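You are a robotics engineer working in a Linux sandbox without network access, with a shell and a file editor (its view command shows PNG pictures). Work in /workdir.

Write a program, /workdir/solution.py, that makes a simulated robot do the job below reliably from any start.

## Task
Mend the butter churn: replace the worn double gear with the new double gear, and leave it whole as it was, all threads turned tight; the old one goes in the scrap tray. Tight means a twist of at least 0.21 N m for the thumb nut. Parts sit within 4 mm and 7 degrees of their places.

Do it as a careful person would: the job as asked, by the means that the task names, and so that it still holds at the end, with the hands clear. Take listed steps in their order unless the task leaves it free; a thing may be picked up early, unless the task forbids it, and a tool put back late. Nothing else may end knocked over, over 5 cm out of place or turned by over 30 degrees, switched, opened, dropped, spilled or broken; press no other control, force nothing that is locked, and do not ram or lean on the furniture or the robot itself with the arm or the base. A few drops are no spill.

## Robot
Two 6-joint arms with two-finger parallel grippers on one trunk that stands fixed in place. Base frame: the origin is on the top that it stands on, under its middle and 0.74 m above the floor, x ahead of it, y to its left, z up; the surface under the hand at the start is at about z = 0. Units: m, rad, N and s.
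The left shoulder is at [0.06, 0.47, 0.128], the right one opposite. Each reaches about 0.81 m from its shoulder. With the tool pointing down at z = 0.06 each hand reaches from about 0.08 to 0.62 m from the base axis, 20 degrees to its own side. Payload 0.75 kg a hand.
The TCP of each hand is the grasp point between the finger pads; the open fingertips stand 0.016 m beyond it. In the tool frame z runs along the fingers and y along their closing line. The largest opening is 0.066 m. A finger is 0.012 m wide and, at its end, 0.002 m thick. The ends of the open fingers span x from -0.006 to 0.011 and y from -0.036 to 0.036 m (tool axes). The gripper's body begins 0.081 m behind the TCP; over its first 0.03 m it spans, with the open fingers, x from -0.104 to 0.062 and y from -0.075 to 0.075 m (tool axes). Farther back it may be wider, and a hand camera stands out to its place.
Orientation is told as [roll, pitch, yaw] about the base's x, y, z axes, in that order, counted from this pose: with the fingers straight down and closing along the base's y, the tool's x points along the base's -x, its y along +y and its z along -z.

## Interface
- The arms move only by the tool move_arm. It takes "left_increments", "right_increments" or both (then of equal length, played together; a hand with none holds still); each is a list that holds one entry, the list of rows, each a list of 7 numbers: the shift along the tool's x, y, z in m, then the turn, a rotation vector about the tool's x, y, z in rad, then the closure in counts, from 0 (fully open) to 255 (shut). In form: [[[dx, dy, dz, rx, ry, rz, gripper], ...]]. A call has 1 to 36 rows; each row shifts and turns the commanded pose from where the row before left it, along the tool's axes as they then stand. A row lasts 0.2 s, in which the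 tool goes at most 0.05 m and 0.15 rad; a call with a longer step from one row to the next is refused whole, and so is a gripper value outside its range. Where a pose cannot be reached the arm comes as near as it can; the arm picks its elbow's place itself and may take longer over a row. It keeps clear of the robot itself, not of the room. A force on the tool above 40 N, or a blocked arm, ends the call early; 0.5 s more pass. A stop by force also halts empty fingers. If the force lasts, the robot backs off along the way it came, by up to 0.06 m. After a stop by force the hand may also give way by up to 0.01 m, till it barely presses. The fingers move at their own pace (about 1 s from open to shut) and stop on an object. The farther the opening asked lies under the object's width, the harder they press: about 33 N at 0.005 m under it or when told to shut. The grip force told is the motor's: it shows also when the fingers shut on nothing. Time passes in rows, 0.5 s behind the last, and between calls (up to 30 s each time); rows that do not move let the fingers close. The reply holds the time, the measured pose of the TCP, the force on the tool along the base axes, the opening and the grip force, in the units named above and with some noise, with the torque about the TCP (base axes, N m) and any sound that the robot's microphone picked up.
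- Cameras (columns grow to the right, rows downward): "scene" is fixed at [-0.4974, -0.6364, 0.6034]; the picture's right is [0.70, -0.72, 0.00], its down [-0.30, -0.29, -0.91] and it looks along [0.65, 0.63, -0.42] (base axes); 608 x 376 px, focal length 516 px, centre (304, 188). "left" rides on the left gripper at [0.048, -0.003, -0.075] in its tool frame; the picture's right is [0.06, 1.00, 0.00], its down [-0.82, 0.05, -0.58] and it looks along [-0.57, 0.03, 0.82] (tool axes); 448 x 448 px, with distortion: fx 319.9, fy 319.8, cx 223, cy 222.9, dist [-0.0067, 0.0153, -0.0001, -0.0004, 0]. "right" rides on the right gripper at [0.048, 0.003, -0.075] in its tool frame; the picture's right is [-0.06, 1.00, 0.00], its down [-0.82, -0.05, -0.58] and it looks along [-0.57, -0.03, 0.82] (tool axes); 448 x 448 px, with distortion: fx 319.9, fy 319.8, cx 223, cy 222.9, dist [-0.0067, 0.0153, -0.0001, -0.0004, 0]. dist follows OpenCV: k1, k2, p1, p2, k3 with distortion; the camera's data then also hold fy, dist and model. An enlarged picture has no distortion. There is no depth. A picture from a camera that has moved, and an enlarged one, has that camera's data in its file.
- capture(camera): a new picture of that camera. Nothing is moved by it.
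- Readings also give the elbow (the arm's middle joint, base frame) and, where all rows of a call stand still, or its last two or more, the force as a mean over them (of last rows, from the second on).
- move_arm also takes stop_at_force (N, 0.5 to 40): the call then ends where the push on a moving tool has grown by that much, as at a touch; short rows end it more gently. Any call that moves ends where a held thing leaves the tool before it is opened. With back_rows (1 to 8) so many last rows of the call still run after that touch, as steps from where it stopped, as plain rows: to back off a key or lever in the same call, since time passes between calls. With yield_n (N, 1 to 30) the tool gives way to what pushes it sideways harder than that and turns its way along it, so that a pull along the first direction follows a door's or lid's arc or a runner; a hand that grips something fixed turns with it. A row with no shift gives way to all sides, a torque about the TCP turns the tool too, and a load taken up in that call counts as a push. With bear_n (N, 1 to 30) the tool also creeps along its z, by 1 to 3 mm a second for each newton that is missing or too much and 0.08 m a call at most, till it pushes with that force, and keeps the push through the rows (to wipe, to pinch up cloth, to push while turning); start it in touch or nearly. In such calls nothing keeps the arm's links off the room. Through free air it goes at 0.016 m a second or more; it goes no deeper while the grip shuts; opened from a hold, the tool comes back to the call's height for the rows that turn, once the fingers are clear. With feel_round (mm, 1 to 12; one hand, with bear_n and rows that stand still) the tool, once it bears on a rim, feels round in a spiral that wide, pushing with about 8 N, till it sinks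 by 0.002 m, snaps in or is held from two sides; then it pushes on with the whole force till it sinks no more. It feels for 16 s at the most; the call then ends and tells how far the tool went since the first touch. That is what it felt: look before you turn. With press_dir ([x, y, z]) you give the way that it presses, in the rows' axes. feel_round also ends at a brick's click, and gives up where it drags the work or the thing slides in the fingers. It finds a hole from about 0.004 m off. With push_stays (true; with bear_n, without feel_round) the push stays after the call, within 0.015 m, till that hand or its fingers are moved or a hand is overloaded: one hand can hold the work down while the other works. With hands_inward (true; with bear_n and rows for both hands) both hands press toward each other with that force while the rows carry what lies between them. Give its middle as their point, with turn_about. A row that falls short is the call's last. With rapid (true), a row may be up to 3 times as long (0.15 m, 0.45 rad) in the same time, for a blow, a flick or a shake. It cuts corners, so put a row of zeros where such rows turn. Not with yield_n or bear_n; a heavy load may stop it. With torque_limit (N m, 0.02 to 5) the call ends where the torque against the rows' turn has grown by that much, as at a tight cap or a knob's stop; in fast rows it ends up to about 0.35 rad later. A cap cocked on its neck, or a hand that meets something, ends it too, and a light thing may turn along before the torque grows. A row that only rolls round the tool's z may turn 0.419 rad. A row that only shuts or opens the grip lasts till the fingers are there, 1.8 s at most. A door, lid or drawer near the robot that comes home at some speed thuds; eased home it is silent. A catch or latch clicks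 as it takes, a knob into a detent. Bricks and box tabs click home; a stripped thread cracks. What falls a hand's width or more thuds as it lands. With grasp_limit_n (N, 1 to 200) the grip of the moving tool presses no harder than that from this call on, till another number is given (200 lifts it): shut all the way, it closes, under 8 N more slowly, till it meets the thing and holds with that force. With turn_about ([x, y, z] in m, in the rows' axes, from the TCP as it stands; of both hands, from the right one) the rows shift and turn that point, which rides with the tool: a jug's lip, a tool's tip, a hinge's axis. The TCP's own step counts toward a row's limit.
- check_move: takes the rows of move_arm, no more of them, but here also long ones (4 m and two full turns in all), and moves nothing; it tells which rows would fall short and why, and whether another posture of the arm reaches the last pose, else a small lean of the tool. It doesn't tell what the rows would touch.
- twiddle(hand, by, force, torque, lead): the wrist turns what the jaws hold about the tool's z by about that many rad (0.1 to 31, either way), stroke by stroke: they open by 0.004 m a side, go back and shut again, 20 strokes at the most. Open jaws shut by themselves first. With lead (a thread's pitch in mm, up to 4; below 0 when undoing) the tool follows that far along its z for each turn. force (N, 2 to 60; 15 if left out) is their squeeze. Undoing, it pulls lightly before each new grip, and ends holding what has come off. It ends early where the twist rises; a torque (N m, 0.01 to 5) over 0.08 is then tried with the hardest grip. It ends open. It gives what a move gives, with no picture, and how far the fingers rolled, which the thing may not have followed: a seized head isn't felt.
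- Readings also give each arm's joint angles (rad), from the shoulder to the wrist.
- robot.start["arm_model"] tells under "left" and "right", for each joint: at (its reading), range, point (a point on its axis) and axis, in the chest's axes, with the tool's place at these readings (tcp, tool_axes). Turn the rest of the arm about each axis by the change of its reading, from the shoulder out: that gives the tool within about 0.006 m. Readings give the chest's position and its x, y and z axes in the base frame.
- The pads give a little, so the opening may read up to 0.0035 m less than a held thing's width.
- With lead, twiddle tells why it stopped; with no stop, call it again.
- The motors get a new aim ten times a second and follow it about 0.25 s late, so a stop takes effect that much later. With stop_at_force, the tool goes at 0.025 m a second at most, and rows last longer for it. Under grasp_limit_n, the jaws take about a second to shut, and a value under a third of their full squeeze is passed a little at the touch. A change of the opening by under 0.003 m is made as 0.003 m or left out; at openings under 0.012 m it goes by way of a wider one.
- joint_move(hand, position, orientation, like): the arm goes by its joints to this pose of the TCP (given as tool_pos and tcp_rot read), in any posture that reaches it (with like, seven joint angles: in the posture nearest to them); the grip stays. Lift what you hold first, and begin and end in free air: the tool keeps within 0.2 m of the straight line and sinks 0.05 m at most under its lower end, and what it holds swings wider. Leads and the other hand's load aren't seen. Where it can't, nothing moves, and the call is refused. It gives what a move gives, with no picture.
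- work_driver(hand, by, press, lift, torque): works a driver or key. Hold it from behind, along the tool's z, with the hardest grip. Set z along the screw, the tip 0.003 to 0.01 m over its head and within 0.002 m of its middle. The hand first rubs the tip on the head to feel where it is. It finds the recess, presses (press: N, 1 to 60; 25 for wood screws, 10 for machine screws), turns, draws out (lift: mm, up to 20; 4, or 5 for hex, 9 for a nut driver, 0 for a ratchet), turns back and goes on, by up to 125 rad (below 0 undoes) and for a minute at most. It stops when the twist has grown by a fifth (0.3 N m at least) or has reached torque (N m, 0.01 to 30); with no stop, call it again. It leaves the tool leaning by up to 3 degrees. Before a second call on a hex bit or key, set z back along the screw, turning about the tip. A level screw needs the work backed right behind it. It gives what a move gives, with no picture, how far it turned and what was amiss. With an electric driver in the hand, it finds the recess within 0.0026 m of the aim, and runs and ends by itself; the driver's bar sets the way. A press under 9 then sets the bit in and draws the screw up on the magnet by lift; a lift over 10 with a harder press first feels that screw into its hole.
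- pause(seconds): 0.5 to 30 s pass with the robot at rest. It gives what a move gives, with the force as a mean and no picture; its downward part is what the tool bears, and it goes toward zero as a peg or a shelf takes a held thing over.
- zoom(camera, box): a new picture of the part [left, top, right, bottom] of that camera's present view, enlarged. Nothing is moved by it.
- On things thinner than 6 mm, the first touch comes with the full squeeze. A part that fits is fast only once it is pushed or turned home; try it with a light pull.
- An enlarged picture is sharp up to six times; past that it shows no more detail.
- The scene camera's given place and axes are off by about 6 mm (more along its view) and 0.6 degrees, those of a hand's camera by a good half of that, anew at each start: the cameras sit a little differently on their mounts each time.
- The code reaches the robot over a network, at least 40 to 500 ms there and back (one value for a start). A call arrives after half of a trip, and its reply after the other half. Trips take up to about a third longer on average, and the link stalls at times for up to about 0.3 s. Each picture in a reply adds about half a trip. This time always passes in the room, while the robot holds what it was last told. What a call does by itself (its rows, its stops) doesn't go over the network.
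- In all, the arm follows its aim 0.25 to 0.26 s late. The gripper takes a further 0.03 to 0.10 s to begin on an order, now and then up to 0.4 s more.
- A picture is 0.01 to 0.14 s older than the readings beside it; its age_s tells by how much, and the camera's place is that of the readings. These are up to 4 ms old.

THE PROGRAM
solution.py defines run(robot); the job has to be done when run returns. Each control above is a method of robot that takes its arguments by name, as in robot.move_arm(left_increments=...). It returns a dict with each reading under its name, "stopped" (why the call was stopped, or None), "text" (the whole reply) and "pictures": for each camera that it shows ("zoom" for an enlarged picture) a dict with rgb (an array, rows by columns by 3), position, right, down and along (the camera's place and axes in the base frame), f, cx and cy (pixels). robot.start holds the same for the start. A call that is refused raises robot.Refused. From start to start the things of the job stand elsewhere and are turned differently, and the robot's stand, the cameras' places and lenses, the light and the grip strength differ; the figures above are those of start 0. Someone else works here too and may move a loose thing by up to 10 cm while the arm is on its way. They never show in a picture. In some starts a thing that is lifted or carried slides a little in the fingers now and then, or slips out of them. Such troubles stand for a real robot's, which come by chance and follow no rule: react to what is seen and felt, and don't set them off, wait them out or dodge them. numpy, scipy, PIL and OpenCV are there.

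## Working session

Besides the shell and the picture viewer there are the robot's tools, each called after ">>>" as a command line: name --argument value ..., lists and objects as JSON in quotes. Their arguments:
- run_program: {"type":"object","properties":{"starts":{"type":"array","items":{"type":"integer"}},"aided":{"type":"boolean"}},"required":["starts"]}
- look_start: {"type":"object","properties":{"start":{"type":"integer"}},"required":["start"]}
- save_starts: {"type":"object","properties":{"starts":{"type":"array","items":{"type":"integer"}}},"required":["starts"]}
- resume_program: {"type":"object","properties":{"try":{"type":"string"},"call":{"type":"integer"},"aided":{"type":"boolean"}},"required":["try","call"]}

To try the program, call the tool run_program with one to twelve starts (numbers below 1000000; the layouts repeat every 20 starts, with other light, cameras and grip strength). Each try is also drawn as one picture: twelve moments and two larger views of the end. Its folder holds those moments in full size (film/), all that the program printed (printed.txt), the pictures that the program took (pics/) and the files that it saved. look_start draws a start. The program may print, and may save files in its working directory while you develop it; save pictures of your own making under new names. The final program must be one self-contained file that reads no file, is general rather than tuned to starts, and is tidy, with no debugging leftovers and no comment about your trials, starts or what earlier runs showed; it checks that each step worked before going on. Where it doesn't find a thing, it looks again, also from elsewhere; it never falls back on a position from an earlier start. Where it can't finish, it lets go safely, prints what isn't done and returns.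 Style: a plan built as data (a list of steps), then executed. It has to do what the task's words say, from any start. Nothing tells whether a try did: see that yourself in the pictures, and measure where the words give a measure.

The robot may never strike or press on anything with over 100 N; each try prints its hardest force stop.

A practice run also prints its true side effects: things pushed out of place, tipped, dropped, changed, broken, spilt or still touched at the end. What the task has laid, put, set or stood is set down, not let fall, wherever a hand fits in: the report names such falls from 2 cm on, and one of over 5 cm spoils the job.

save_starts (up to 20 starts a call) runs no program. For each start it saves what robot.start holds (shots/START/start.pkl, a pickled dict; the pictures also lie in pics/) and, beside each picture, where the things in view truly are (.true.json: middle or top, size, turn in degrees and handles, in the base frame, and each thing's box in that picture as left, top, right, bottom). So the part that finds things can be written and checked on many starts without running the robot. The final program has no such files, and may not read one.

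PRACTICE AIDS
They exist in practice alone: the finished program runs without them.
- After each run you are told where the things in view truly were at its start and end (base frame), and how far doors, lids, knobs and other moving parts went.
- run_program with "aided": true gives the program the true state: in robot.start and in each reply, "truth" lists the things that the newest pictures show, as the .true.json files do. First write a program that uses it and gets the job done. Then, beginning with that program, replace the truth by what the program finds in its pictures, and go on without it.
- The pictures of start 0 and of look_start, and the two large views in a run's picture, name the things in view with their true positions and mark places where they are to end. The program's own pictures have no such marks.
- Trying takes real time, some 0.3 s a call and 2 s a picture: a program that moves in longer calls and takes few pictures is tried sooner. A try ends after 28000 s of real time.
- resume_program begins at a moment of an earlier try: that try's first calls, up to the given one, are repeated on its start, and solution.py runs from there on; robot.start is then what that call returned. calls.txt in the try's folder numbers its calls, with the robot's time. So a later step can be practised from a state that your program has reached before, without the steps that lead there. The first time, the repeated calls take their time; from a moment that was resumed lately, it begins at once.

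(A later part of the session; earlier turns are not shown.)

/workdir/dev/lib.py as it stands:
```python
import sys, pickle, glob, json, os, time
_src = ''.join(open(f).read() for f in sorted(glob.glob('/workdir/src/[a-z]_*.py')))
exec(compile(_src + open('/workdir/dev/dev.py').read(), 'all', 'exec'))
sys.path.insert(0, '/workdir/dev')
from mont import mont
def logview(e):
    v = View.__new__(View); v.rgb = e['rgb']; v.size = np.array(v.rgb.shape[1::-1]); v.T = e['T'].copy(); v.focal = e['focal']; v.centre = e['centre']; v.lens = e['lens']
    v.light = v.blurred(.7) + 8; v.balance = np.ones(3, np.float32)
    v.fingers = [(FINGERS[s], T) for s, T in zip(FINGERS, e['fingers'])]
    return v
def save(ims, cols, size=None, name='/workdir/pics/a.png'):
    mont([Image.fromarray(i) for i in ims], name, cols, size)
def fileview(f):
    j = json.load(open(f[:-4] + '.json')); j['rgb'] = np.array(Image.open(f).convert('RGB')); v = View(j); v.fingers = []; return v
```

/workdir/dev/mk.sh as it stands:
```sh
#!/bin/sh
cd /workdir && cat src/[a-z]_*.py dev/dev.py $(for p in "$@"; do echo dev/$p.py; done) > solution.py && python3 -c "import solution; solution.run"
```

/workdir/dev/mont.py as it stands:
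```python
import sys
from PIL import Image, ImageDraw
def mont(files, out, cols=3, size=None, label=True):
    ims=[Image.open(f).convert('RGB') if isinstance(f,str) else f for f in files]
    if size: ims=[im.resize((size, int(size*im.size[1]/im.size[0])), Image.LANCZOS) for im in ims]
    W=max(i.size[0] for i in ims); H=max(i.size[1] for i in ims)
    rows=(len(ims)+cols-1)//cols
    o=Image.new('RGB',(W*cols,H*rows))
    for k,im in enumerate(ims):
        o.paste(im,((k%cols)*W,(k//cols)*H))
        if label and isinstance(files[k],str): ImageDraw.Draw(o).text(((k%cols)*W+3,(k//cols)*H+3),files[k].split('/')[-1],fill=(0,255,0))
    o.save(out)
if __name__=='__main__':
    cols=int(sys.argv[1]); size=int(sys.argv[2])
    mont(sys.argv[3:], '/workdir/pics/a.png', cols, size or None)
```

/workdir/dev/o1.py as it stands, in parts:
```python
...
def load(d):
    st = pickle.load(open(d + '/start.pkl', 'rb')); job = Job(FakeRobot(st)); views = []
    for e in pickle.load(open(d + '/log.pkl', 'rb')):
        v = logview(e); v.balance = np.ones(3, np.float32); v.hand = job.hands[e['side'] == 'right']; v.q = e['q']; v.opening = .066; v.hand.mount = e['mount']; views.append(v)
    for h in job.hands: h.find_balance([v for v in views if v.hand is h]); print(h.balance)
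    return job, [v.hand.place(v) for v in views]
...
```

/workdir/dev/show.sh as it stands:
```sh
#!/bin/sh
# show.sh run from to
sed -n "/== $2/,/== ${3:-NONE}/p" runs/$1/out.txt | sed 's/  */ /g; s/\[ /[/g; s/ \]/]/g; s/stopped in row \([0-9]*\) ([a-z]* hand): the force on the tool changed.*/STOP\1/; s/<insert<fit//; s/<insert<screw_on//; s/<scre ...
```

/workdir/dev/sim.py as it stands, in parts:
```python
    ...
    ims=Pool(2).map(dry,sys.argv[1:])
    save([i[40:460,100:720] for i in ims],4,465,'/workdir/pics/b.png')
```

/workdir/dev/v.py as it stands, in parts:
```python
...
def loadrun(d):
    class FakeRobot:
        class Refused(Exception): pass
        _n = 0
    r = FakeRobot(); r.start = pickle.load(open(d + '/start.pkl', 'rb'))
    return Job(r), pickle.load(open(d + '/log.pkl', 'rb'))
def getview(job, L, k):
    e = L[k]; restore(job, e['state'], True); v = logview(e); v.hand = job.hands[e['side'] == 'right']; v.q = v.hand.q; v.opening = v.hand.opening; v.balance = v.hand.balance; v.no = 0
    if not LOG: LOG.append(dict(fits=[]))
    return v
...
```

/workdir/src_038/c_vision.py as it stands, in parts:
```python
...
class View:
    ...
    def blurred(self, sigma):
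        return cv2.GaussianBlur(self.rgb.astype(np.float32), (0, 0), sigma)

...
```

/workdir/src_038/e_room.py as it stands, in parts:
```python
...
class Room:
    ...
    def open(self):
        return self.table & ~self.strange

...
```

```bash
cd /workdir; grep -n -E 'stopped|blocked|LOST' runs/038_start114/out.txt | sed 's/  */ /g' | grep -v -E 'touch_down|insert' | cut -c1-260 | head -40
```

```text
298:unscrew first nut: the right hand was stopped on its way
1309: r #1068 t3002 go<withdraw<run p [ 70.88 -230.68 192.09] r0.20 miss [ -0.02 -0.97 173.14 -0.18 -0.02 -0.07] F [ 0.4 -2.4 -0.9] Mz 0.04 w21.2 stopped in row 4 (right hand): the force on the tool changed by as much as was asked; the commanded pose now l
2075:fit bridge: the left hand was stopped on its way
2272: r #1984 t6199 go<withdraw<run p [ 243.27 -465.73 63.84] r-0.10 miss [-4.04 2.04 40.21 0.13 0.34 -0.21] F [ 2.7 0.5 -2.8] Mz -0.04 w35.4 stopped in row 26 (right hand): the force on the tool changed by as much as was asked; the commanded pose now 
2291: r #2000 t6245 travel<look_at<picture_of p [125.74 -68. 121.39] r-1.17 miss [ 6.03 15.66 41.78 4.64 -1.28 0.78] F [0.9 5.7 1.3] Mz -0.01 w65.0 stopped in row 28 (right hand): the force on the tool passed its limit at 50 N (the readings are from after th
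2292:set_on second nut: the right hand was stopped on its way
2296: r #2003 t6258 travel<look_at<picture_of p [125.99 -68.22 121.77] r-1.16 miss [ 6.09 14.9 42.15 4.85 -1.22 0.47] F [0.7 5.9 1.4] Mz -0.03 w65.0 stopped in row 22 (right hand): the force on the tool passed its limit at 50 N (the readings are from after th
2297:set_on second nut: the right hand was stopped on its way
2301: r #2006 t6271 travel<look_at<picture_of p [125.8 -67.69 122.27] r-1.15 miss [ 5.99 15.53 42.66 5.02 -0.94 0.14] F [ 1.4 4.8 -0.2] Mz -0.01 w65.0 stopped in row 24 (right hand): the force on the tool passed its limit at 50 N (the readings are from after t
2302:set_on second nut: the right hand was stopped on its way
2306: r #2009 t6284 travel<look_at<picture_of p [124.6 -67.54 123.63] r-1.16 miss [ 4.8 15.52 44.02 5.74 -1.34 0.89] F [0.8 4. 1.9] Mz 0.01 w65.3 stopped in row 23 (right hand): the force on the tool passed its limit at 54 N (the readings are from after th
2307:set_on second nut: the right hand was stopped on its way
2311: r #2012 t6299 travel<look_at<picture_of p [126.02 -67.82 121.48] r-1.14 miss [ 6.35 15.78 41.86 4.66 -1.73 0.45] F [1.2 4.4 1.9] Mz -0.01 w65.3 stopped in row 29 (right hand): the force on the tool passed its limit at 54 N (the readings are from after th
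2312:set_on second nut: the right hand was stopped on its way
2316: r #2015 t6314 travel<look_at<picture_of p [126.67 -68.44 122.53] r-1.15 miss [ 6.97 15.1 42.91 5.14 -1.42 0.46] F [1.2 5.3 0.3] Mz -0.06 w65.0 stopped in row 29 (right hand): the force on the tool passed its limit at 52 N (the readings are from after th
2317:set_on second nut: the right hand was stopped on its way
2321: r #2018 t6327 travel<look_at<picture_of p [126.03 -67.8 120.44] r-1.16 miss [ 6.12 15.29 40.83 4.28 -0.95 0.45] F [-0.4 4.5 0.8] Mz 0.01 w65.0 stopped in row 24 (right hand): the force on the tool passed its limit at 50 N (the readings are from after th
2322:set_on second nut: the right hand was stopped on its way
2364: l #2055 t6436 go<reach_for<take p [121.82 -2.8 31.69] r-0.78 miss [ 1.1 -1.88 12.73 -0.57 0.08 -0.11] F [ 1.2 -0.2 3.4] Mz 0.00 w42.9 stopped in row 3 (left hand): the force on the tool changed by as much as was asked; the commanded pose now li
2369: l #2060 t6444 go<reach_for<take p [121.25 0.85 31.52] r-1.31 miss [-0.22 -0.05 13.03 -0.2 -0.06 -0.2 ] F [0.1 1. 0.5] Mz 0.01 w42.9 stopped in row 3 (left hand): the force on the tool changed by as much as was asked; the commanded pose now li
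3181: r #2860 t8136 travel<look_at<picture_of p [ 21.29 -99.34 157.35] r-1.28 miss [-30.07 8.35 100.63 2.69 2.7 -4.28] F [-1.1 -0.8 -1.4] Mz -0.02 w65.8 stopped in row 21 (right hand): the force on the tool passed its limit at 57 N (the readings are from after
3182:fit cap: the right hand was stopped on its way
3191: r #2867 t8163 travel<look_at<picture_of p [ 45.33 -109.25 149.78] r-1.30 miss [-5.97 11.28 89.43 3.3 1.41 -1.45] F [-0.6 -1.5 -0.9] Mz -0.07 w65.8 stopped in row 23 (right hand): the force on the tool passed its limit at 53 N (the readings are from after
3192:fit cap: the right hand was stopped on its way
3201: r #2874 t8189 travel<look_at<picture_of p [ 17.39 -109.16 156.95] r-1.31 miss [-34.37 2.22 100.24 2.39 3.23 -2.65] F [-0.4 -1.2 -1. ] Mz 0.02 w66.1 stopped in row 20 (right hand): the force on the tool passed its limit at 56 N (the readings are from afte
3202:fit cap: the right hand was stopped on its way
3211: r #2881 t8214 travel<look_at<picture_of p [ 22.32 -112.04 168.26] r-1.23 miss [-30.3 4.83 107.91 2.67 3.77 -2.47] F [-0.6 0. -0.9] Mz -0.05 w65.8 stopped in row 20 (right hand): the force on the tool passed its limit at 56 N (the readings are from after 
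3212:fit cap: the right hand was stopped on its way
3221: r #2888 t8240 travel<look_at<picture_of p [ 34.41 -112.59 101.92] r-1.34 miss [-20.29 0.49 45.2 0.68 1.98 -2.32] F [ 0. -1.5 -0.5] Mz -0.03 w66.1 stopped in row 20 (right hand): the force on the tool passed its limit at 46 N (the readings are from after 
3222:fit cap: the right hand was stopped on its way
3233: r #2895 t8270 travel<look_at<picture_of p [ 230.1 -173.81 146.5 ] r0.04 miss [ 1.78 9.24 60.17 4.07 0.16 -2.3 ] F [ 0.6 3.3 -2.2] Mz -0.13 w66.1 stopped in row 12 (right hand): the force on the tool passed its limit at 56 N (the readings are from after t
3234:fit cap: the right hand was stopped on its way
3240: r #2900 t8285 travel<look_at<picture_of p [ 238.68 -131.76 115.02] r0.01 miss [ 3.64 5.43 37.76 3.01 -0.88 -1.28] F [1.1 1.1 2.2] Mz -0.02 w66.1 stopped in row 13 (right hand): the force on the tool passed its limit at 47 N (the readings are from after t
3241:fit cap: the right hand was stopped on its way
3251: r #2907 t8311 travel<look_at<picture_of p [ 236.36 -238.42 178.68] r-0.04 miss [ 1.76 1.28 101.42 2.52 -1.47 1.21] F [ 0.6 -0.3 0.3] Mz 0.05 w65.8 stopped in row 10 (right hand): the force on the tool passed its limit at 59 N (the readings are from after
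3252:fit cap: the right hand was stopped on its way
```

View /workdir/runs/038_start114/film.png

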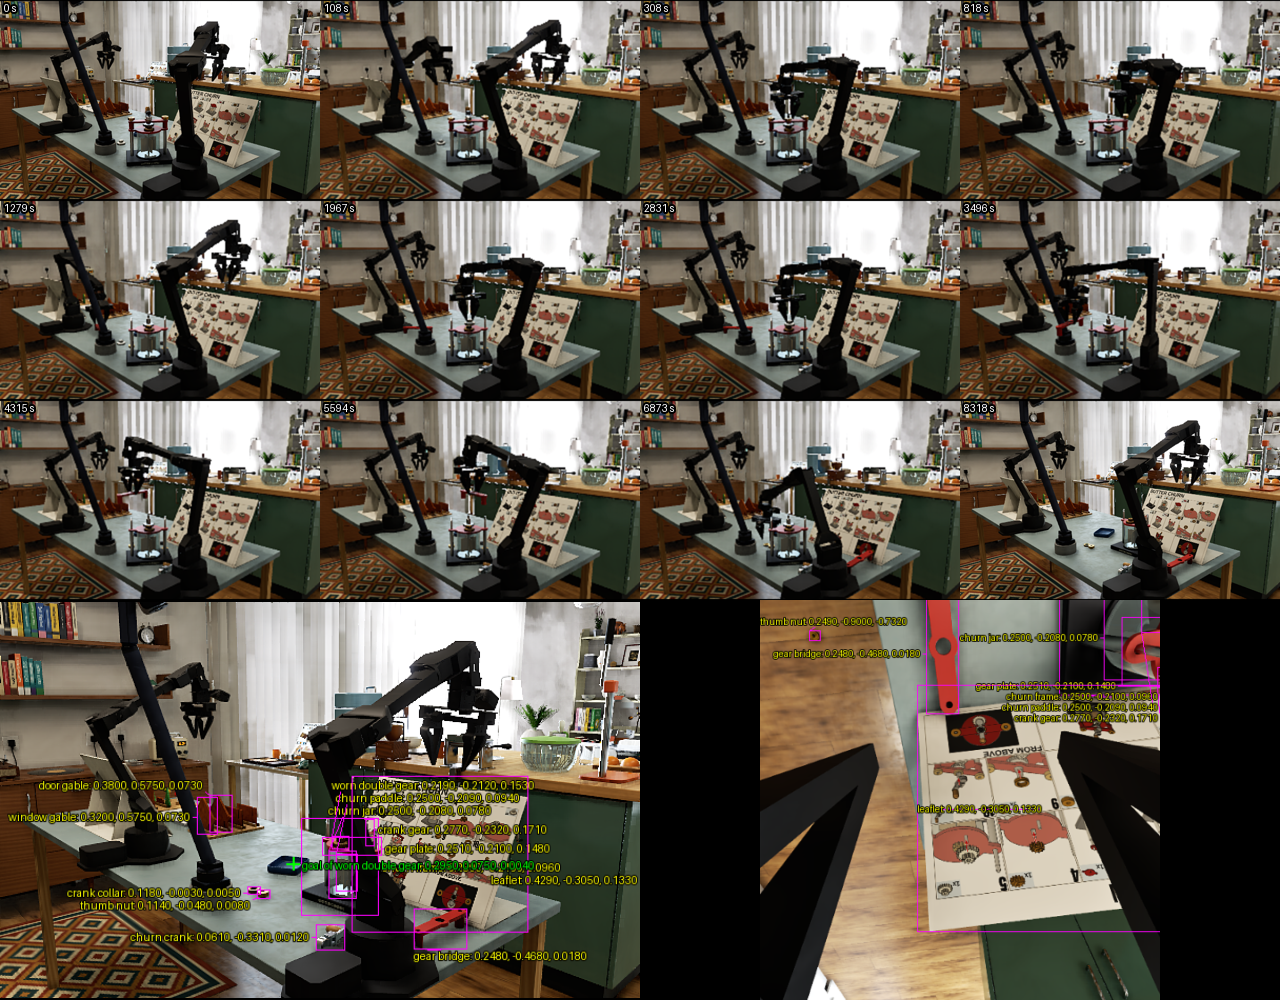

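```bash
cd /workdir; W=200 sh dev/show.sh 038_start114 'scrap worn' 'fit new' | grep -v travel | head -40
```

```text
== scrap worn gear from call 478
 see[108] churn True 0.86/1117 change [-0.16 -0.06 -0.77 0.07 0.23 -0.05] tilt 0.1 z -0.2
 see[108] worn gear True 0.82/385 change [0.05 0.1 -0.15 0.21 -0.1 0.01] place [-0.02 0.11 -0.15 0.23 0.04 0.02]
 r #481 t1423 go<reach_for<take p [71.49 -228.94 185.86] r0.24 miss [-0.45 -1.08 -0.52 -0.22 0.19 -0.11] F [-0.1 1.2 0.6] Mz -0.01 w36.0 
 r #482 t1424 go<reach_for<take p [72.35 -227.84 174.95] r0.24 miss [0.41 -0.05 3.27 0.57 -0.05 0.23] F [0.2 -0.5 1.5] Mz -0.05 w36.0 
 r #483 t1426 go<settle<reach_for p [72.08 -227.64 170.32] r0.25 miss [0.14 0.14 -1.36 -0.17 -0.05 -0.26] F [-0.8 -0.7 0.7] Mz 0.00 w36.0 
 r #484 t1428 grip<lift<take p [72.09 -227.64 170.02] r0.25 miss F [-0.6 0.2 3.9] Mz -0.05 w21.2 
 r #485 t1430 go<lift<take p [72.12 -226.01 197.93] r0.24 miss [0.08 1.69 0.91 0.01 0.06 0.23] F [0.2 1.2 -1.9] Mz 0.04 w21.2 
DROP worn gear from [71. -229. 194.] call 488
scrap worn gear: forced slip
 r #489 t1437 grip<write_off_drops p [71.86 -226.04 211.99] r0.24 miss F [-0.6 0.6 -0.3] Mz -0.03 w65.3 
 see[109] churn True 0.91/470 change [0.4 0.68 0.04 -0.09 -0.25 -0.17] tilt 0.2 z -0.1
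 see[110] churn True 0.89/585 change [-0.15 0.28 0.05 0.25 0.11 -0.1] tilt 0.3 z -0.1
 see[111] churn True 0.91/699 change [0.23 0.01 0.24 -0.16 -0.18 0.25] tilt 0.3 z 0.2
 see[112] churn False 0.00/0 0.00/0 change [0. 0. 0. 0. 0. 0.] tilt 0.3 z 0.2
 recognise[112] worn gear [195.56 -449.74 0.] 0.02/39 0.04/124 0.02/31 0.02/29 0.03/86 [174.09 -462.65 16.33] yaw -23.7 tilt 179.1 0
 see[113] churn True 0.87/762 change [-0.13 -0.8 -0.48 -0.27 0.11 -0.15] tilt 0.2 z -0.3
 see[121] churn False 0.00/0 0.00/0 change [0. 0. 0. 0. 0. 0.] tilt 0.2 z -0.3
 recognise[121] worn gear [200.88 -589.36 0.] 0.23/115 0.36/187 0.26/117 0.22/77 0.32/193 [171.77 -591.54 38.46] yaw -2.9 tilt 85.3 0
 recognise[121] worn gear [172.68 -583.34 -0.] 0.24/111 0.27/136 0.28/102 0.27/95 0.42/277 [161.91 -583.76 16.66] yaw -169.5 tilt 178.6 0
 see[122] churn False 0.00/0 0.00/0 change [0. 0. 0. 0. 0. 0.] tilt 0.2 z -0.3
 recognise[122] worn gear [328.8 -624.15 0.] 0.38/115 0.43/125 0.41/124 0.35/95 0.48/143 [328.35 -682.34 25.78] yaw -23.5 tilt 41.3 0
 recognise[122] worn gear [325.73 -645.92 -0.] 0.32/62 0.46/62 0.46/137 0.33/65 0.47/61 [320.94 -700.93 31.12] yaw 174.1 tilt 148.7 0
 see[123] churn False 0.00/0 0.00/0 change [0. 0. 0. 0. 0. 0.] tilt 0.2 z -0.3
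 recognise[123] worn gear [271.08 -643.54 0.] 0.33/118 0.42/149 0.41/121 0.32/88 0.42/131 [285.6 -671.35 13.45] yaw -101.7 tilt 111.6 0
 recognise[123] worn gear [256.95 -687.34 -0.] 0.32/109 0.44/81 0.40/66 0.33/83 0.69/30 [240.58 -726.89 23.85] yaw 6.6 tilt 106.1 0
 see[129] churn True 0.90/820 change [-0.46 -0.11 0.28 0.04 0.21 0.06] tilt 0.2 z -0.0
 recognise[129] worn gear [157.3 -251.88 22.02] 0.17/32 0.31/17 0.15/73 0.17/40 0.36/14 [129.51 -226.96 46.02] yaw 43.7 tilt 93.8 0
 see[130] churn True 0.87/417 change [-0.15 -0.61 -0.53 0.17 -0.12 0.55] tilt 0.1 z -0.6
 recognise[130] worn gear [160.55 -204.47 21.9] 0.17/38 0.08/165 0.08/61 0.07/79 0.12/94 [125.96 -218.82 26.41] yaw 23.9 tilt 0.2 0
 see[131] churn True 0.94/295 change [-0.42 1.59 -0.76 -0.78 0.05 -0.53] tilt 0.8 z -1.3
 recognise[131] worn gear [122.72 -157. 21.49] 0.16/49 0.08/148 0.15/56 0.13/76 0.13/126 [114.93 -178.75 19.28] yaw 26.1 tilt 0.3 0
 see[132] churn True 0.95/474 change [1.26 -0.35 1.33 1.07 0.19 -0.13] tilt 0.4 z 0.0
 recognise[132] worn gear [65.47 -137.8 19.79] 0.11/50 0.05/119 0.17/54 0.12/53 0.13/98 [78.71 -168.78 32.5] yaw 39.4 tilt 128.2 0
 see[133] churn True 0.82/437 change [-0.45 0.43 0.73 -0.63 0.12 -0.02] tilt 0.4 z 0.7
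 recognise[133] worn gear [23.11 -155.24 22.47] 0.32/10 0.34/24 0.83/19 0.72/13 [40.18 -134.02 46.6] yaw -125.6 tilt 127.2 0
 see[134] churn True 0.79/689 change [1.01 0.2 -0.29 0.8 -0.5 0.49] tilt 0.5 z 0.4
 recognise[134] worn gear [18.18 -203.51 23.11] 0.36/30 0.10/68 0.09/106 0.09/51 0.16/48 [51.14 -183.25 12.61] yaw 1.3 tilt 0.3 0
 see[135] churn True 0.75/764 0.56/767 change [-0.67 -1.26 -0.13 -0.22 -0.16 -0.67] tilt 0.4 z 0.3
 recognise[135] worn gear [58.07 -249.3 21.94] 0.10/154 0.08/168 0.10/160 0.09/138 0.10/136 [44.24 -249.39 31.96] yaw 165.1 tilt 142.0 0
```

```bash
cd /workdir; sed -n '/DROP first nut/,/GIVEN UP/p' runs/038_start114/out.txt | sed 's/  */ /g; s/\[ /[/g; s/ \]/]/g; s/stopped in row \([0-9]*\) ([a-z]* hand): the force on the tool changed.*/STOP\1/' | cut -c1-190 | head -48
```

```text
DROP first nut from [34. -164. 253.] call 180
unscrew first nut: forced slip
 r #181 t469 grip<write_off_drops p [34.19 -164.41 267.81] r-2.81 miss F [0.2 1.8 0.5] Mz -0.01 w66.1 
 r #182 t479 travel<look_at<picture_of p [88.51 -137.16 372.95] r-2.25 miss [1.64 -0.17 3.71 0.29 0.08 -0.13] F [0.7 -2.7 -3.] Mz -0.01 w66.1 
 see[47] churn True 0.85/844 change [0.22 0.67 0.82 0.06 0.01 -0.12] tilt 0.2 z 1.1
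 r #184 t487 travel<look_at<picture_of p [60.89 -203.88 249.91] r0.01 miss [0.05 -1.82 -2.65 0.13 -0.27 -0.25] F [-0.3 2.2 2.] Mz -0.03 w66.1 
 see[48] churn True 0.89/1000 change [-0.18 -0.77 -1.24 -0.19 0.14 0.03] tilt 0.1 z -0.2
 recognise[48] first nut [64.69 -181.93 179.08] 0.84/90 0.54/62 0.90/150 [61.71 -185.4 191.68] yaw 73.0 tilt 179.3 1
 r #186 t494 travel<look_at<picture_of p [65.57 -177.54 242.69] r-1.48 miss [1.05 0.49 -0.17 -0.74 0.27 -0.44] F [-0.2 2. 1.6] Mz -0.02 w66.1 
 see[49] churn True 0.87/955 change [0.08 -0.12 0.05 0.2 -0.12 -0.13] tilt 0.2 z -0.1
 recognise[49] first nut [61.64 -185.45 179.08] 0.87/85 0.58/66 0.96/156 [61.01 -186.69 190.89] yaw 167.2 tilt 179.4 1
FOUND first nut views 47:50 at [62. -185. 184.] tilt 179 None truth off [0. -5. 2.] tilt 180
 r #188 t506 travel<reach_for<take p [36.82 -170.09 217.03] r-0.76 miss [-0.18 0.69 1.39 0.11 -0.17 0.56] F [-0.1 0.4 1.7] Mz -0.04 w42.9 
 see[50] first nut True 0.96/183 change [0.53 -0.84 -0.34 0.23 -0.04 -0.18] tilt 179.5 z 191.3
 r #190 t509 go<reach_for<take p [42.78 -175.25 207.69] r-0.75 miss [0.8 -0.98 -1.52 -0.09 0.09 -0.] F [-0.9 2.9 0.4] Mz -0.07 w42.9 
 r #191 t511 go<reach_for<take p [54.47 -179.94 193.18] r-0.75 miss [0.43 1.53 0.76 -0.15 -0.11 0.] F [-1.1 3.6 0.8] Mz -0.08 w42.9 
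 r #192 t512 go<settle<reach_for p [53.32 -182.47 191.71] r-0.73 miss [-0.72 -0.99 -0.7 0.14 -0.12 -0.2] F [-0.1 3.3 -0.7] Mz -0.04 w42.9 
 r #193 t514 go<settle<reach_for p [55.4 -182.1 192.35] r-0.75 miss [1.36 -0.62 -0.06 -0.17 0.06 0.33] F [-0.1 -0.3 -1.1] Mz -0.03 w42.9 
 r #194 t515 go<settle<reach_for p [53.17 -180.12 194.34] r-0.74 miss [-0.87 1.36 1.93 0.57 0.25 0.07] F [0.6 -2. -0.4] Mz 0.09 w42.9 
 r #195 t516 go<settle<reach_for p [54.38 -182.78 192.5] r-0.73 miss [0.35 -1.3 0.07 0.11 -0.17 -0.31] F [-1.3 1.4 0.2] Mz 0.01 w42.9 
PINCH first nut right lean 40 width 28.6 call 195
 r #196 t518 grip<lift<take p [54.81 -182.7 192.57] r-0.73 miss F [-0.5 2. 2.] Mz 0.02 w29.0 
 r #197 t520 go<lift<take p [38.08 -172.75 214.98] r-0.75 miss [-0.14 0.08 -0.4 0.09 0.18 0.12] F [0.5 -1.8 -1.2] Mz 0.02 w29.0 
 r #200 t541 travel<bring<park p [208.28 -672. 53.83] r-2.40 miss [-3.03 9.11 -9.05 2.37 0.6 -0.55] F [-0.5 0.2 0.4] Mz 0.05 w29.0 
 see[51] first nut True 0.91/230 change [-0.55 -0.08 0.45 0.16 0.82 -0.63] tilt 90.5 z 46.1
DOWN first nut right at [213. -681. 15.] tilt 89 lean 50 call 201
 r #202 t544 go<touch_down<park p [211.5 -682.26 38.64] r-2.54 miss [-0.25 -1.22 1.21 -0.31 -0.08 0.31] F [-0.7 1.7 1.] Mz 0.06 w29.0 
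 r #203 t548 go<touch_down<park p [212.38 -680.34 9.94] r-2.66 miss [0.62 0.7 -0.48 0.53 0.01 -0.32] F [-0.1 -0.4 0.5] Mz 0.07 w29.0 
 r #204 t549 go<touch_down<park p [212.21 -680.42 9.95] r-2.67 miss [0.45 0.62 -0.48 0.32 -0.02 0.03] F [0.4 0.8 -2.8] Mz 0.00 w29.0 
 r #205 t552 go<touch_down<park p [212.04 -680.84 62.9] r-2.43 miss [0.28 0.2 0.48 0.32 -0.15 -0.36] F [0.2 0.2 -2.1] Mz -0.03 w29.0 
unscrew first nut: the first nut found no level place on the table
 r #206 t557 travel<bring<park p [297.3 -710.97 62.67] r-0.05 miss [2.86 2.99 0.14 0.8 -0.28 0.16] F [0.4 -1.2 -0.6] Mz -0.04 w29.0 
 see[52] first nut True 0.88/221 change [-0.03 0.18 -0.02 0.22 0.14 -0.36] tilt 90.8 z 54.9
DOWN first nut right at [295. -715. 15.] tilt 90 lean 50 call 207
 r #208 t560 go<touch_down<park p [293.67 -714.32 38.48] r-0.05 miss [-0.78 -0.2 0.92 0.05 -0.01 -0.43] F [0. -0.4 0.8] Mz 0.01 w29.0 
 r #209 t565 go<touch_down<park p [294.21 -712.23 9.65] r-0.03 miss [-0.24 1.88 -0.91 -0. 0.07 0.3] F [-0.1 0.1 0.7] Mz -0.04 w29.0 
 r #210 t566 go<touch_down<park p [294.45 -714.06 10.33] r-0.03 miss [0.01 0.05 -0.23 -0.01 -0.07 -0.12] F [-1. 0.8 -2.4] Mz -0.02 w29.0 
 r #211 t569 go<touch_down<park p [293.69 -714.32 62.3] r-0.04 miss [-0.76 -0.21 -0.26 -0.22 -0.17 0.07] F [-0.1 0.5 -2.7] Mz 0.02 w29.0 
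unscrew first nut: the first nut found no level place on the table
 r #212 t571 travel<bring<park p [175.15 -753.06 63.23] r-0.13 miss [-1.92 -0.56 0.6 -0.07 0.7 0.26] F [0.8 -2.2 -2.1] Mz 0.01 w29.0 
 see[53] first nut True 0.84/211 change [0.17 -0.25 -0.01 0.07 0.14 -0.48] tilt 90.7 z 55.5
DOWN first nut right at [177. -753. 15.] tilt 90 lean 50 call 213
 r #214 t574 go<touch_down<park p [177.64 -751.19 37.03] r-0.05 miss [0.76 1.05 -0.61 0. -0.13 -0.1] F [-0.3 0. 0.7] Mz -0.05 w29.0 
 r #215 t578 go<touch_down<park p [175.75 -752.04 9.76] r-0.05 miss [-1.13 0.2 -0.88 -0.09 0.3 -0.34] F [0.5 0. 1.] Mz -0.04 w29.0 
 r #216 t580 go<touch_down<park p [175.69 -752.01 9.81] r-0.03 miss [-1.19 0.23 -0.83 0.22 0.02 -0.2] F [0.1 0.5 -3.3] Mz -0.02 w29.0 
 r #217 t582 go<touch_down<park p [176.08 -752.31 63.85] r-0.05 miss [-0.8 -0.07 1.21 0.11 0. -0.05] F [-1.1 -1.2 -3.1] Mz 0.04 w29.0 
unscrew first nut: the first nut found no level place on the table
 r #218 t584 travel<bring<park p [235.87 -789.58 57.44] r-0.16 miss [-0.34 2.98 -5.23 0.45 0.11 -0.16] F [-1.1 0.6 1.1] Mz 0.04 w29.0 
```

```bash
cd /workdir; cat src/c_vision.py
```

```text
# ---------------------------------------------------------------- pictures

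TINTS = dict(red=(4, 16, .4), brass=(45, 21, .35), blue=(215, 30, .3))  # hue, its spread, least saturation


class View:
    """A picture with its camera, whose pose T has x to the right, y down and z along the view."""

    def __init__(self, picture):
        self.rgb = picture['rgb']
        self.size = np.array(self.rgb.shape[1::-1])
        axes = np.array([picture['right'], picture['down'], picture['along']], float).T
        self.T = pose(picture['position'], Rotation.from_matrix(axes).as_matrix())
        self.focal = np.array([picture['f'], picture.get('fy', picture['f'])], float)
        self.centre = np.array([picture['cx'], picture['cy']], float) - .5
        self.lens = np.array(picture.get('dist', np.zeros(5)), float)
        self.light = self.blurred(0.7) + 8
        self.balance = np.ones(3, np.float32)

    def halved(self):
        """The same view with half as many rows and columns, in which a rough guess is less far off."""
        (f, fy), (cx, cy), (right, down, along, eye) = self.focal / 2, (self.centre + .5) / 2, self.T[:3].T
        view = View(dict(rgb=cv2.resize(self.rgb, None, fx=.5, fy=.5, interpolation=cv2.INTER_AREA), dist=self.lens,
                         position=eye, right=right, down=down, along=along, f=f, fy=fy, cx=cx, cy=cy))
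        view.balance = self.balance
        return view

    def blurred(self, sigma):
        return cv2.GaussianBlur(self.rgb.astype(np.float32), (0, 0), sigma)

    @property
    def eye(self):
        return self.T[:3, 3]

    def project(self, P):
        """Pixels of world points; those behind the camera land far outside the picture."""
        local = apply(inv(self.T), np.atleast_2d(P))
        xy = local[:, :2] / np.maximum(local[:, 2:], 1e-3)
        xy[local[:, 2] < 0.02] = 9
        r2 = np.minimum((xy ** 2).sum(1, keepdims=True), 1.5)
        k1, k2, p1, p2, k3 = self.lens
        bent = xy * (1 + r2 * (k1 + r2 * (k2 + r2 * k3)) + 2 * xy @ [[p2], [p1]]) + r2 * [p2, p1]
        return bent * self.focal + self.centre

    def shows(self, pixels, margin=0):
        return ((pixels >= margin) & (pixels <= self.size - 1 - margin)).all(1)

    @cached_property
    def grid(self):
        """Every other pixel of every other row."""
        return np.moveaxis(np.mgrid[:self.size[1]:2, :self.size[0]:2][::-1], 0, -1) + .5

    def at_height(self, pixels, z):
        """Where the sight lines through these pixels come down to height z."""
        K = np.array([[self.focal[0], 0, self.centre[0]], [0, self.focal[1], self.centre[1]], [0, 0, 1]])
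        xy = cv2.undistortPoints(np.asarray(pixels, float).reshape(-1, 1, 2), K, self.lens).reshape(-1, 2)
        rays = np.c_[xy, np.ones(len(xy))] @ self.T[:3, :3].T
        return self.eye + rays * ((z - self.eye[2]) / np.minimum(rays[:, 2], -1e-3))[:, None]

    @cached_property
    def tints(self):
        hue, sat, light = cv2.split(cv2.cvtColor(self.blurred(1) * self.balance, cv2.COLOR_RGB2HSV))
        masks = {name: (np.abs(wrapped(hue - middle, 360)) < spread) & (sat > least) & (light > 20)
                 for name, (middle, spread, least) in TINTS.items()}
        return dict(masks, black=(light < 120) & (sat * light < 35))

    @cached_property
    def sharp(self):
        """Where there are crisp edges, which shadows don't have."""
        slope = np.hypot(*map(contrast, slopes_of(np.sqrt(self.blurred(1) + 20))))
        return slope - cv2.GaussianBlur(slope, (0, 0), 3) > .13

    @cached_property
    def patches(self):
        """The masks of the large patches of plain colour."""
        roughness = np.hypot(*map(contrast, slopes_of(np.log(self.blurred(1.2) + 12))))
        plain = ndimage.binary_closing((roughness < .016) & (self.light.mean(-1) > 50), np.ones((2, 2)))
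        labels, _ = ndimage.label(ndimage.distance_transform_edt(plain) > 11)
        cores = [labels == k for k in np.flatnonzero(np.bincount(labels.flat) > 4000) if k]
        return [plain & (ndimage.distance_transform_edt(~core) < 16) for core in cores]

    @cached_property
    def bare(self):
        """Where the table shows, with nothing on it."""
        grey = [mask for mask in self.patches if np.ptp(np.log(np.median(self.rgb[mask], 0) * self.balance)) < .15]
        return np.any([np.zeros(self.rgb.shape[:2], bool), *grey], axis=0)

    def cover(self, items, margin):
        """The part of the picture that items take up, widened by so many pixels."""
        mask = np.zeros(self.rgb.shape[:2], np.uint8)
        for shape, T in items:
            for solid in shape.solids:
                P = apply(T, solid.corners)
                fill(mask, self.project(P[(P - self.eye) @ self.T[:3, 2] > .02]))
        return ndimage.distance_transform_edt(mask == 0) <= margin if mask.any() else mask > 0

    @cached_property
    def ridges(self):
        """For each of eight directions, how much more edge runs across it at a pixel than round about."""
        dx, dy = slopes_of(np.sqrt(self.light))
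        slopes = np.array([contrast(dx * np.cos(a) + dy * np.sin(a)) for a in np.arange(8) * np.pi / 8], np.float32)
        maps = sureness(slopes) * (slopes / (slopes.max(0) + 1e-6)) ** 8
        maps = [cv2.dilate(m, np.ones((3, 3))) for m in maps]
        return [cv2.GaussianBlur(m, (0, 0), 1.5) - cv2.GaussianBlur(m, (0, 0), 8) for m in maps]

    def unhidden(self, P, items):
        clear = self.shows(self.project(P), 1)
        clear[clear] = ~hidden(self.eye, P[clear], items)
        return clear

    def skins(self, items, others=()):
        """For each tinted item, the mask of its tint and the pixels at which that should show."""
        for shape, T in items:
            if shape.tint:
                P = apply(T, shape.skin)
                yield self.tints[shape.tint], self.project(P[self.unhidden(P, [*items, *others])]).round().astype(int)

    def tint_share(self, items, others=()):
        glare = self.rgb[..., :2].min(-1) > 230
        hits = [mask[v, u] for mask, pixels in self.skins(items, others) for u, v in pixels if not glare[v, u]]
        return (sum(hits) + 2) / (len(hits) + 2)

    def across(self, P, D):
        """The pixels of edge points and the directions across the edges there."""
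        pixels = self.project(P)
        return pixels, unit(self.project(P + 1e-4 * D) - pixels)[:, ::-1] * [-1, 1]

    def edges(self, items, others=(), spacing=3.):
        """Points and tangents of the edges that show of items, which are pairs of shape and pose."""
        points, tangents, lifted = [], [], []
        for shape, T in items:
            sight = apply(inv(T), self.eye) - shape.points
            front = (sight * shape.normals).sum(1) > 0
            i = np.flatnonzero((front != ((sight * shape.other_normals).sum(1) > 0)) | (shape.sharp & front))
            P, D = apply(T, shape.points[i]), shape.tangents[i] @ T[:3, :3].T
            pixels = self.project(P)
            span = length(self.project(P + D * shape.lengths[i, None]) - pixels) * self.shows(pixels, 4)
            pick = np.diff(np.floor(np.r_[0, np.cumsum(span)] / spacing)) > 0
            i = i[pick]
            outward = unit(shape.normals[i] + shape.other_normals[i])
            points.append(P[pick])
            tangents.append(D[pick])
            lifted.append(apply(T, shape.points[i] + 0.3 * MM * unit(sight[i]) + 0.1 * MM * outward))
        clear = self.unhidden(np.vstack(lifted), [*items, *others])
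        return np.vstack(points)[clear], np.vstack(tangents)[clear]

    def steps_across(self, pixels, normals, reach):
        """Where the picture changes most along short lines across the edges, and how sharply."""
        offsets = np.arange(-reach - 1, reach + 1.01, .5)
        lines = [(pixels + k * normals[:, ::-1] * [1, -1])[:, None] + offsets[:, None] * normals[:, None]
                 for k in (-1, 0, 1)]
        light = np.mean([cv2.remap(self.light, line.astype(np.float32), None, cv2.INTER_CUBIC,
                                   borderMode=cv2.BORDER_REPLICATE) for line in lines], 0).clip(1)
        slope, relative = (contrast(tone[:, 2:] - tone[:, :-2]) for tone in (light, np.sqrt(light)))
        before, here, after = slope[:, :-2], slope[:, 1:-1], slope[:, 2:]
        peak = np.where((here > before) & (here >= after) & (relative[:, 1:-1] > .12), relative[:, 1:-1], 0)
        place = offsets[2:-2] + np.clip(.25 * (before - after) / np.minimum(before - 2 * here + after, -1e-9), -.5, .5)
        best = np.argsort(-peak, axis=1)[:, :6]
        return np.take_along_axis(place, best, 1), np.take_along_axis(sureness(peak), best, 1)


def hidden(eye, P, items):
    """Which of the points the items hide from an eye."""
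    mask = np.zeros(len(P), bool)
    for shape, T in items:
        mask[~mask] = shape.hides(apply(inv(T), eye), apply(inv(T), P[~mask]))
    return mask


def fill(mask, corners):
    if len(corners):
        cv2.fillConvexPoly(mask, cv2.convexHull(corners.round().astype(np.int32)), 1)


def slopes_of(image):
    return [cv2.Sobel(image, -1, *order, scale=1 / 8) for order in ((1, 0), (0, 1))]


def contrast(change):
    grey = change.mean(-1, keepdims=True)
    return np.sqrt(grey[..., 0] ** 2 + 4 * ((change - grey) ** 2).mean(-1))


def sureness(slope):
    return slope ** 2 / (slope ** 2 + .35 ** 2)


@dataclass
class Match:
    """A fitted pose, the share and number of edge points that agree, and how firmly they fix it."""
    T: np.ndarray
    score: float = 0.
    count: int = 0
    weight: np.ndarray = None

    @property
    def evidence(self):
        """The edge points that agree, less those that don't, which count for more."""
        return self.count * (2.5 - 1.5 / self.score) if self.score else -np.inf


def match(view, items, guess, others=(), slack=(5 * MM, 2 * DEG), blurs=(4, 2, 1, .7), pivot=None, start=None):
    """Fits a rigid group (shapes with their poses within it) to the edges in a picture.

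    slack says how far the pose may lie from the guess: a shift and a turn, or all six figures.
    """
    T = guess if start is None else start
    pivot = items[0][0].middle if pivot is None else pivot
    prior = np.diag(np.repeat(np.asarray(slack, float), 6 // len(slack)) ** -2.)
    for blur in blurs:
        centre = apply(T, pivot)
        P, D = view.edges([(shape, T @ place) for shape, place in items], others, 3. if blur < 3 else 5.)
        if len(P) < 12:
            return Match(T)
        pixels, normals = view.across(P, D)
        shift = np.stack([((view.project(P + 1e-5 * e) - pixels) * normals).sum(1) * 1e5 for e in np.eye(3)], 1)
        J = np.c_[shift, np.cross(P - centre, shift)]
        place, strength = view.steps_across(pixels, normals, int(3 * blur + 2))
        gone, d = gap(T, guess, pivot), np.zeros(6)
        for _ in range(10):
            miss = place - (J @ d)[:, None]
            w = strength * np.exp(-.5 * (miss / blur) ** 2)
            w /= (w.sum(1, keepdims=True) + .15) * 4 * blur ** 2
            weight = (J.T * w.sum(1)) @ J
            d += np.linalg.solve(weight + prior, J.T @ (w * miss).sum(1) - prior @ (gone + d))
        T = nudged(T, d, centre)
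    agree = ((strength > .15) & (np.abs(miss) < 1)).any(1)
    return Match(T, agree.mean(), int(agree.sum()), weight)


def slid(view, items, guess, others, reach):
    """Slides the group over the table, by up to reach pixels, to where its edges and tints agree best."""
    placed = [(shape, guess @ place) for shape, place in items]
    pixels, normals = view.across(*view.edges(placed, others, 4.))
    if len(pixels) < 12:
        return -1, guess
    ways = np.round(np.arctan2(normals[:, 1], normals[:, 0]) * 8 / np.pi).astype(int) % 8

    def total(image, pixels):
        image = np.pad(image.astype(np.float32), reach)
        return sum(image[v:v + 2 * reach + 1, u:u + 2 * reach + 1] for u, v in pixels)

    merit = sum(total(view.ridges[k], pixels[ways == k].round().astype(int)) for k in range(8)) / (len(pixels) + 20)
    skins = list(view.skins(placed, others))
    merit = merit + sum(total(*skin) for skin in skins) * .3 / (sum(len(p) for _, p in skins) + 5)
    v, u = np.unravel_index(merit.argmax(), merit.shape)
    centre = apply(guess, items[0][0].middle)
    there = view.at_height(view.project(centre) + [u - reach, v - reach], centre[2])[0]
    return merit.max(), pose(there - centre) @ guess


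def search(view, items, guesses, others, reach, slack, tries=3, rough=None):
    """The best fit near any of several guesses, which are first tried in a rougher view if one is given."""
    rough, fits = rough or view, []
    for _, T in sorted((slid(rough, items, guess, others, reach) for guess in guesses), key=lambda s: -s[0])[:tries]:
        start = match(rough, items, T, others, slack, (3, 2) if rough is view else (3, 3, 2, 2, 1)).T
        fits.append(match(view, items, T, others, slack, (2, 1, .7), start=start))
    for fit in fits:
        fit.score *= view.tint_share([(shape, fit.T @ place) for shape, place in items], others) ** .5
    return max(fits, key=lambda fit: fit.score)


def blobs(heights):
    """Yields each cluster of pixels that have a height.

    It is told by its middle, the area within its outline, its pixels per length of that outline and its greatest height.
    """
    marked = heights >= 0
    labels, count = ndimage.label(ndimage.binary_dilation(marked, iterations=6))
    for cluster in (marked & (labels == k + 1) for k in range(count)):
        outline = cv2.convexHull(np.argwhere(cluster)[:, ::-1].astype(np.int32))
        area, x, y = map(cv2.moments(outline).get, ('m00', 'm10', 'm01'))
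        if area > 60:
            yield np.array([x, y]) / area, area, cluster.sum() / cv2.arcLength(outline, True), heights[cluster].max()
```

```bash
cd /workdir; cat dev/v.py | head -60; cat > dev/t22.py <<'EOF'
import pickle, sys, numpy as np, glob, cv2
ims=[]
for r in sys.argv[1:]:
    fs=sorted(glob.glob(f'runs/{r}/state_*.pkl'))
    s=pickle.load(open(fs[1],'rb'))['room']
    im=np.zeros(s['bare'].shape+(3,),np.uint8); im[s['table']]=(90,90,90); im[s['bare']]=(200,200,200); im[s['strange']]=(0,0,200)
    im=cv2.resize(im[::-1,::-1],None,fx=3,fy=3,interpolation=cv2.INTER_NEAREST); cv2.putText(im,r,(5,15),0,.5,(0,255,0)); ims.append(im)
while len(ims)%3: ims.append(ims[0]*0)
cv2.imwrite('pics/b.png',np.vstack([np.hstack(ims[k:k+3]) for k in range(0,len(ims),3)]))
EOF
python3 dev/t22.py 038_start114 038_start118 037_start115 037_start116 034_start107 034_start108; python3 dev/v.py runs/038_start114 4 300 6:12
```

```text
"""usage: v.py rundir cols size idx... : montage of logged views with fits drawn (idx may be a:b)"""
exec(open('/workdir/dev/lib.py').read())
def loadrun(d):
    class FakeRobot:
        class Refused(Exception): pass
        _n = 0
    r = FakeRobot(); r.start = pickle.load(open(d + '/start.pkl', 'rb'))
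    return Job(r), pickle.load(open(d + '/log.pkl', 'rb'))
def getview(job, L, k):
    e = L[k]; restore(job, e['state'], True); v = logview(e); v.hand = job.hands[e['side'] == 'right']; v.q = v.hand.q; v.opening = v.hand.opening; v.balance = v.hand.balance; v.no = 0
    if not LOG: LOG.append(dict(fits=[]))
    return v
def mapim(room, items=()):
    im = np.zeros(room.bare.shape + (3,), np.uint8); im[room.table] = 70; im[room.bare] = 200; im[room.strange] = (im[room.strange] * .4 + [150, 0, 0]).astype(np.uint8)
    im = cv2.resize(im, None, fx=5, fy=5, interpolation=cv2.INTER_NEAREST)
    for shape, T in list(items) + room.body:
        for p in apply(T, shape.dots): cv2.circle(im, tuple(int(x) for x in ((p - room.CORNER) / CELL * 5 + 2)[[1, 0]]), 1, (0, 0, 255), -1)
    return im[::-1, ::-1].copy()
if __name__ == '__main__':
    job, L = loadrun(sys.argv[1]); ims = []
    idx = [k for a in sys.argv[4:] for k in (range(*map(int, a.split(':'))) if ':' in a else [int(a)]) if k < len(L)]
    for k in idx:
        v = getview(job, L, k); items = []
        for name, T, ok in L[k]['fits']:
            t = job.things[name]; t.put(T, t.on)
        seen = {m.name: m for name, T, ok in L[k]['fits'] for m in job.group(job.things[name])}
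        sc = 2 if int(sys.argv[3]) > 448 else 1
        im = draw(v, [m.item for m in seen.values()] + (job.room.body if os.environ.get('BODY') else []), v.fingers, sc) if not os.environ.get('RAW') else v.rgb.copy()
        cv2.putText(im, '%d %s' % (k, L[k]['tag']), (4, 20 * sc), 0, .6 * sc, (255, 255, 0), 2); ims.append(im)
    save(ims, int(sys.argv[2]), int(sys.argv[3]))
```

View /workdir/pics/b.png

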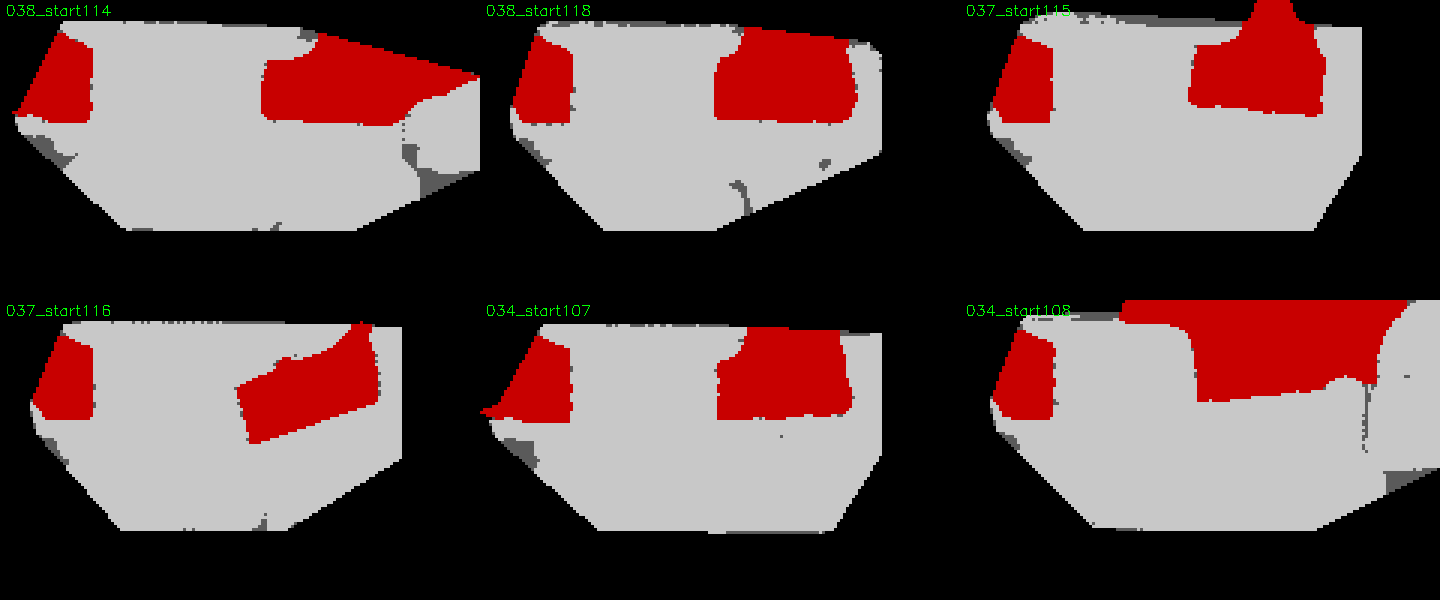

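View /workdir/pics/a.png

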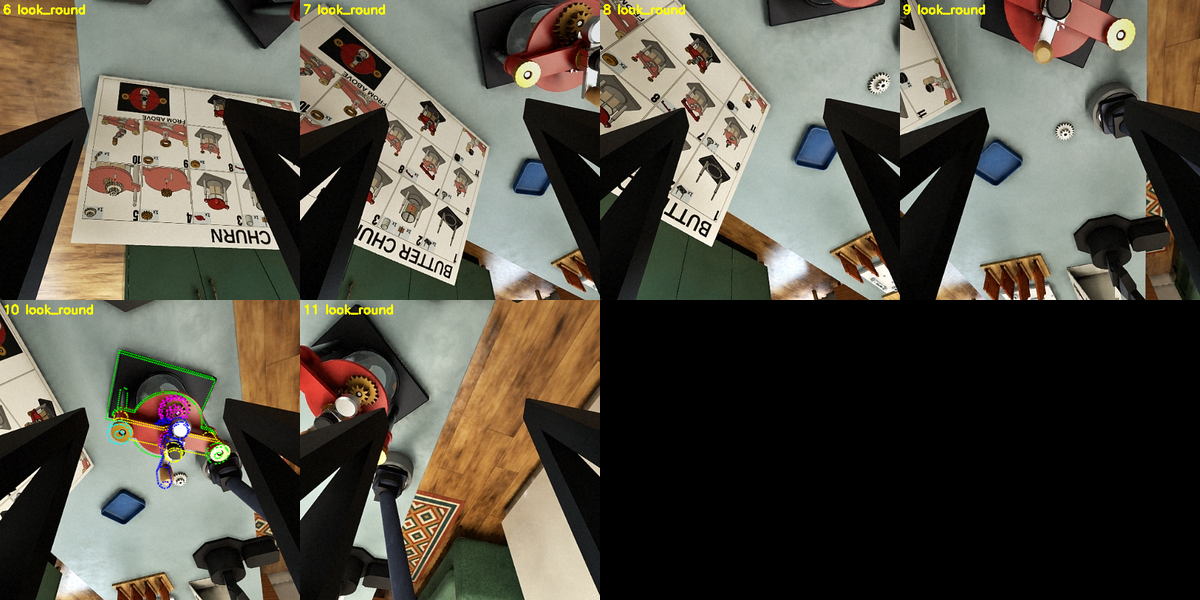

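```bash
cd /workdir; cat dev/lib.py | head -30; sh dev/mk.sh p0; cat > dev/t23.py <<'EOF'
exec(open('/workdir/dev/v.py').read().split("if __name__")[0])
ims=[]
for r,ks in (('038_start114',(6,7,12,13)),('034_start108',(6,7,12,13))):
    job,L=loadrun('runs/'+r); last=L[24]['state']
    for k in ks:
        v=getview(job,L,k); v.balance=last['hands'][L[k]['side']=='right']['balance']
        ch=np.ptp(np.log((v.blurred(2)+4)*v.balance),axis=-1)
        a=v.rgb.copy(); a[v.bare]=a[v.bare]*.6+[0,100,0]
        b=np.dstack([np.clip(ch*600,0,255)]*3).astype(np.uint8); b[(ch>.2)&v.bare]=(255,0,0)
        ims+=[a,b]
save(ims,4,330)
EOF
python3 dev/t23.py
```

```text
import sys, pickle, glob, json, os, time
_src = ''.join(open(f).read() for f in sorted(glob.glob('/workdir/src/[a-z]_*.py')))
exec(compile(_src + open('/workdir/dev/dev.py').read(), 'all', 'exec'))
sys.path.insert(0, '/workdir/dev')
from mont import mont
def logview(e):
    v = View.__new__(View); v.rgb = e['rgb']; v.size = np.array(v.rgb.shape[1::-1]); v.T = e['T'].copy(); v.focal = e['focal']; v.centre = e['centre']; v.lens = e['lens']
    v.light = v.blurred(.7) + 8; v.balance = np.ones(3, np.float32)
    v.fingers = [(FINGERS[s], T) for s, T in zip(FINGERS, e['fingers'])]
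    return v
def save(ims, cols, size=None, name='/workdir/pics/a.png'):
    mont([Image.fromarray(i) for i in ims], name, cols, size)
def fileview(f):
    j = json.load(open(f[:-4] + '.json')); j['rgb'] = np.array(Image.open(f).convert('RGB')); v = View(j); v.fingers = []; return v
```

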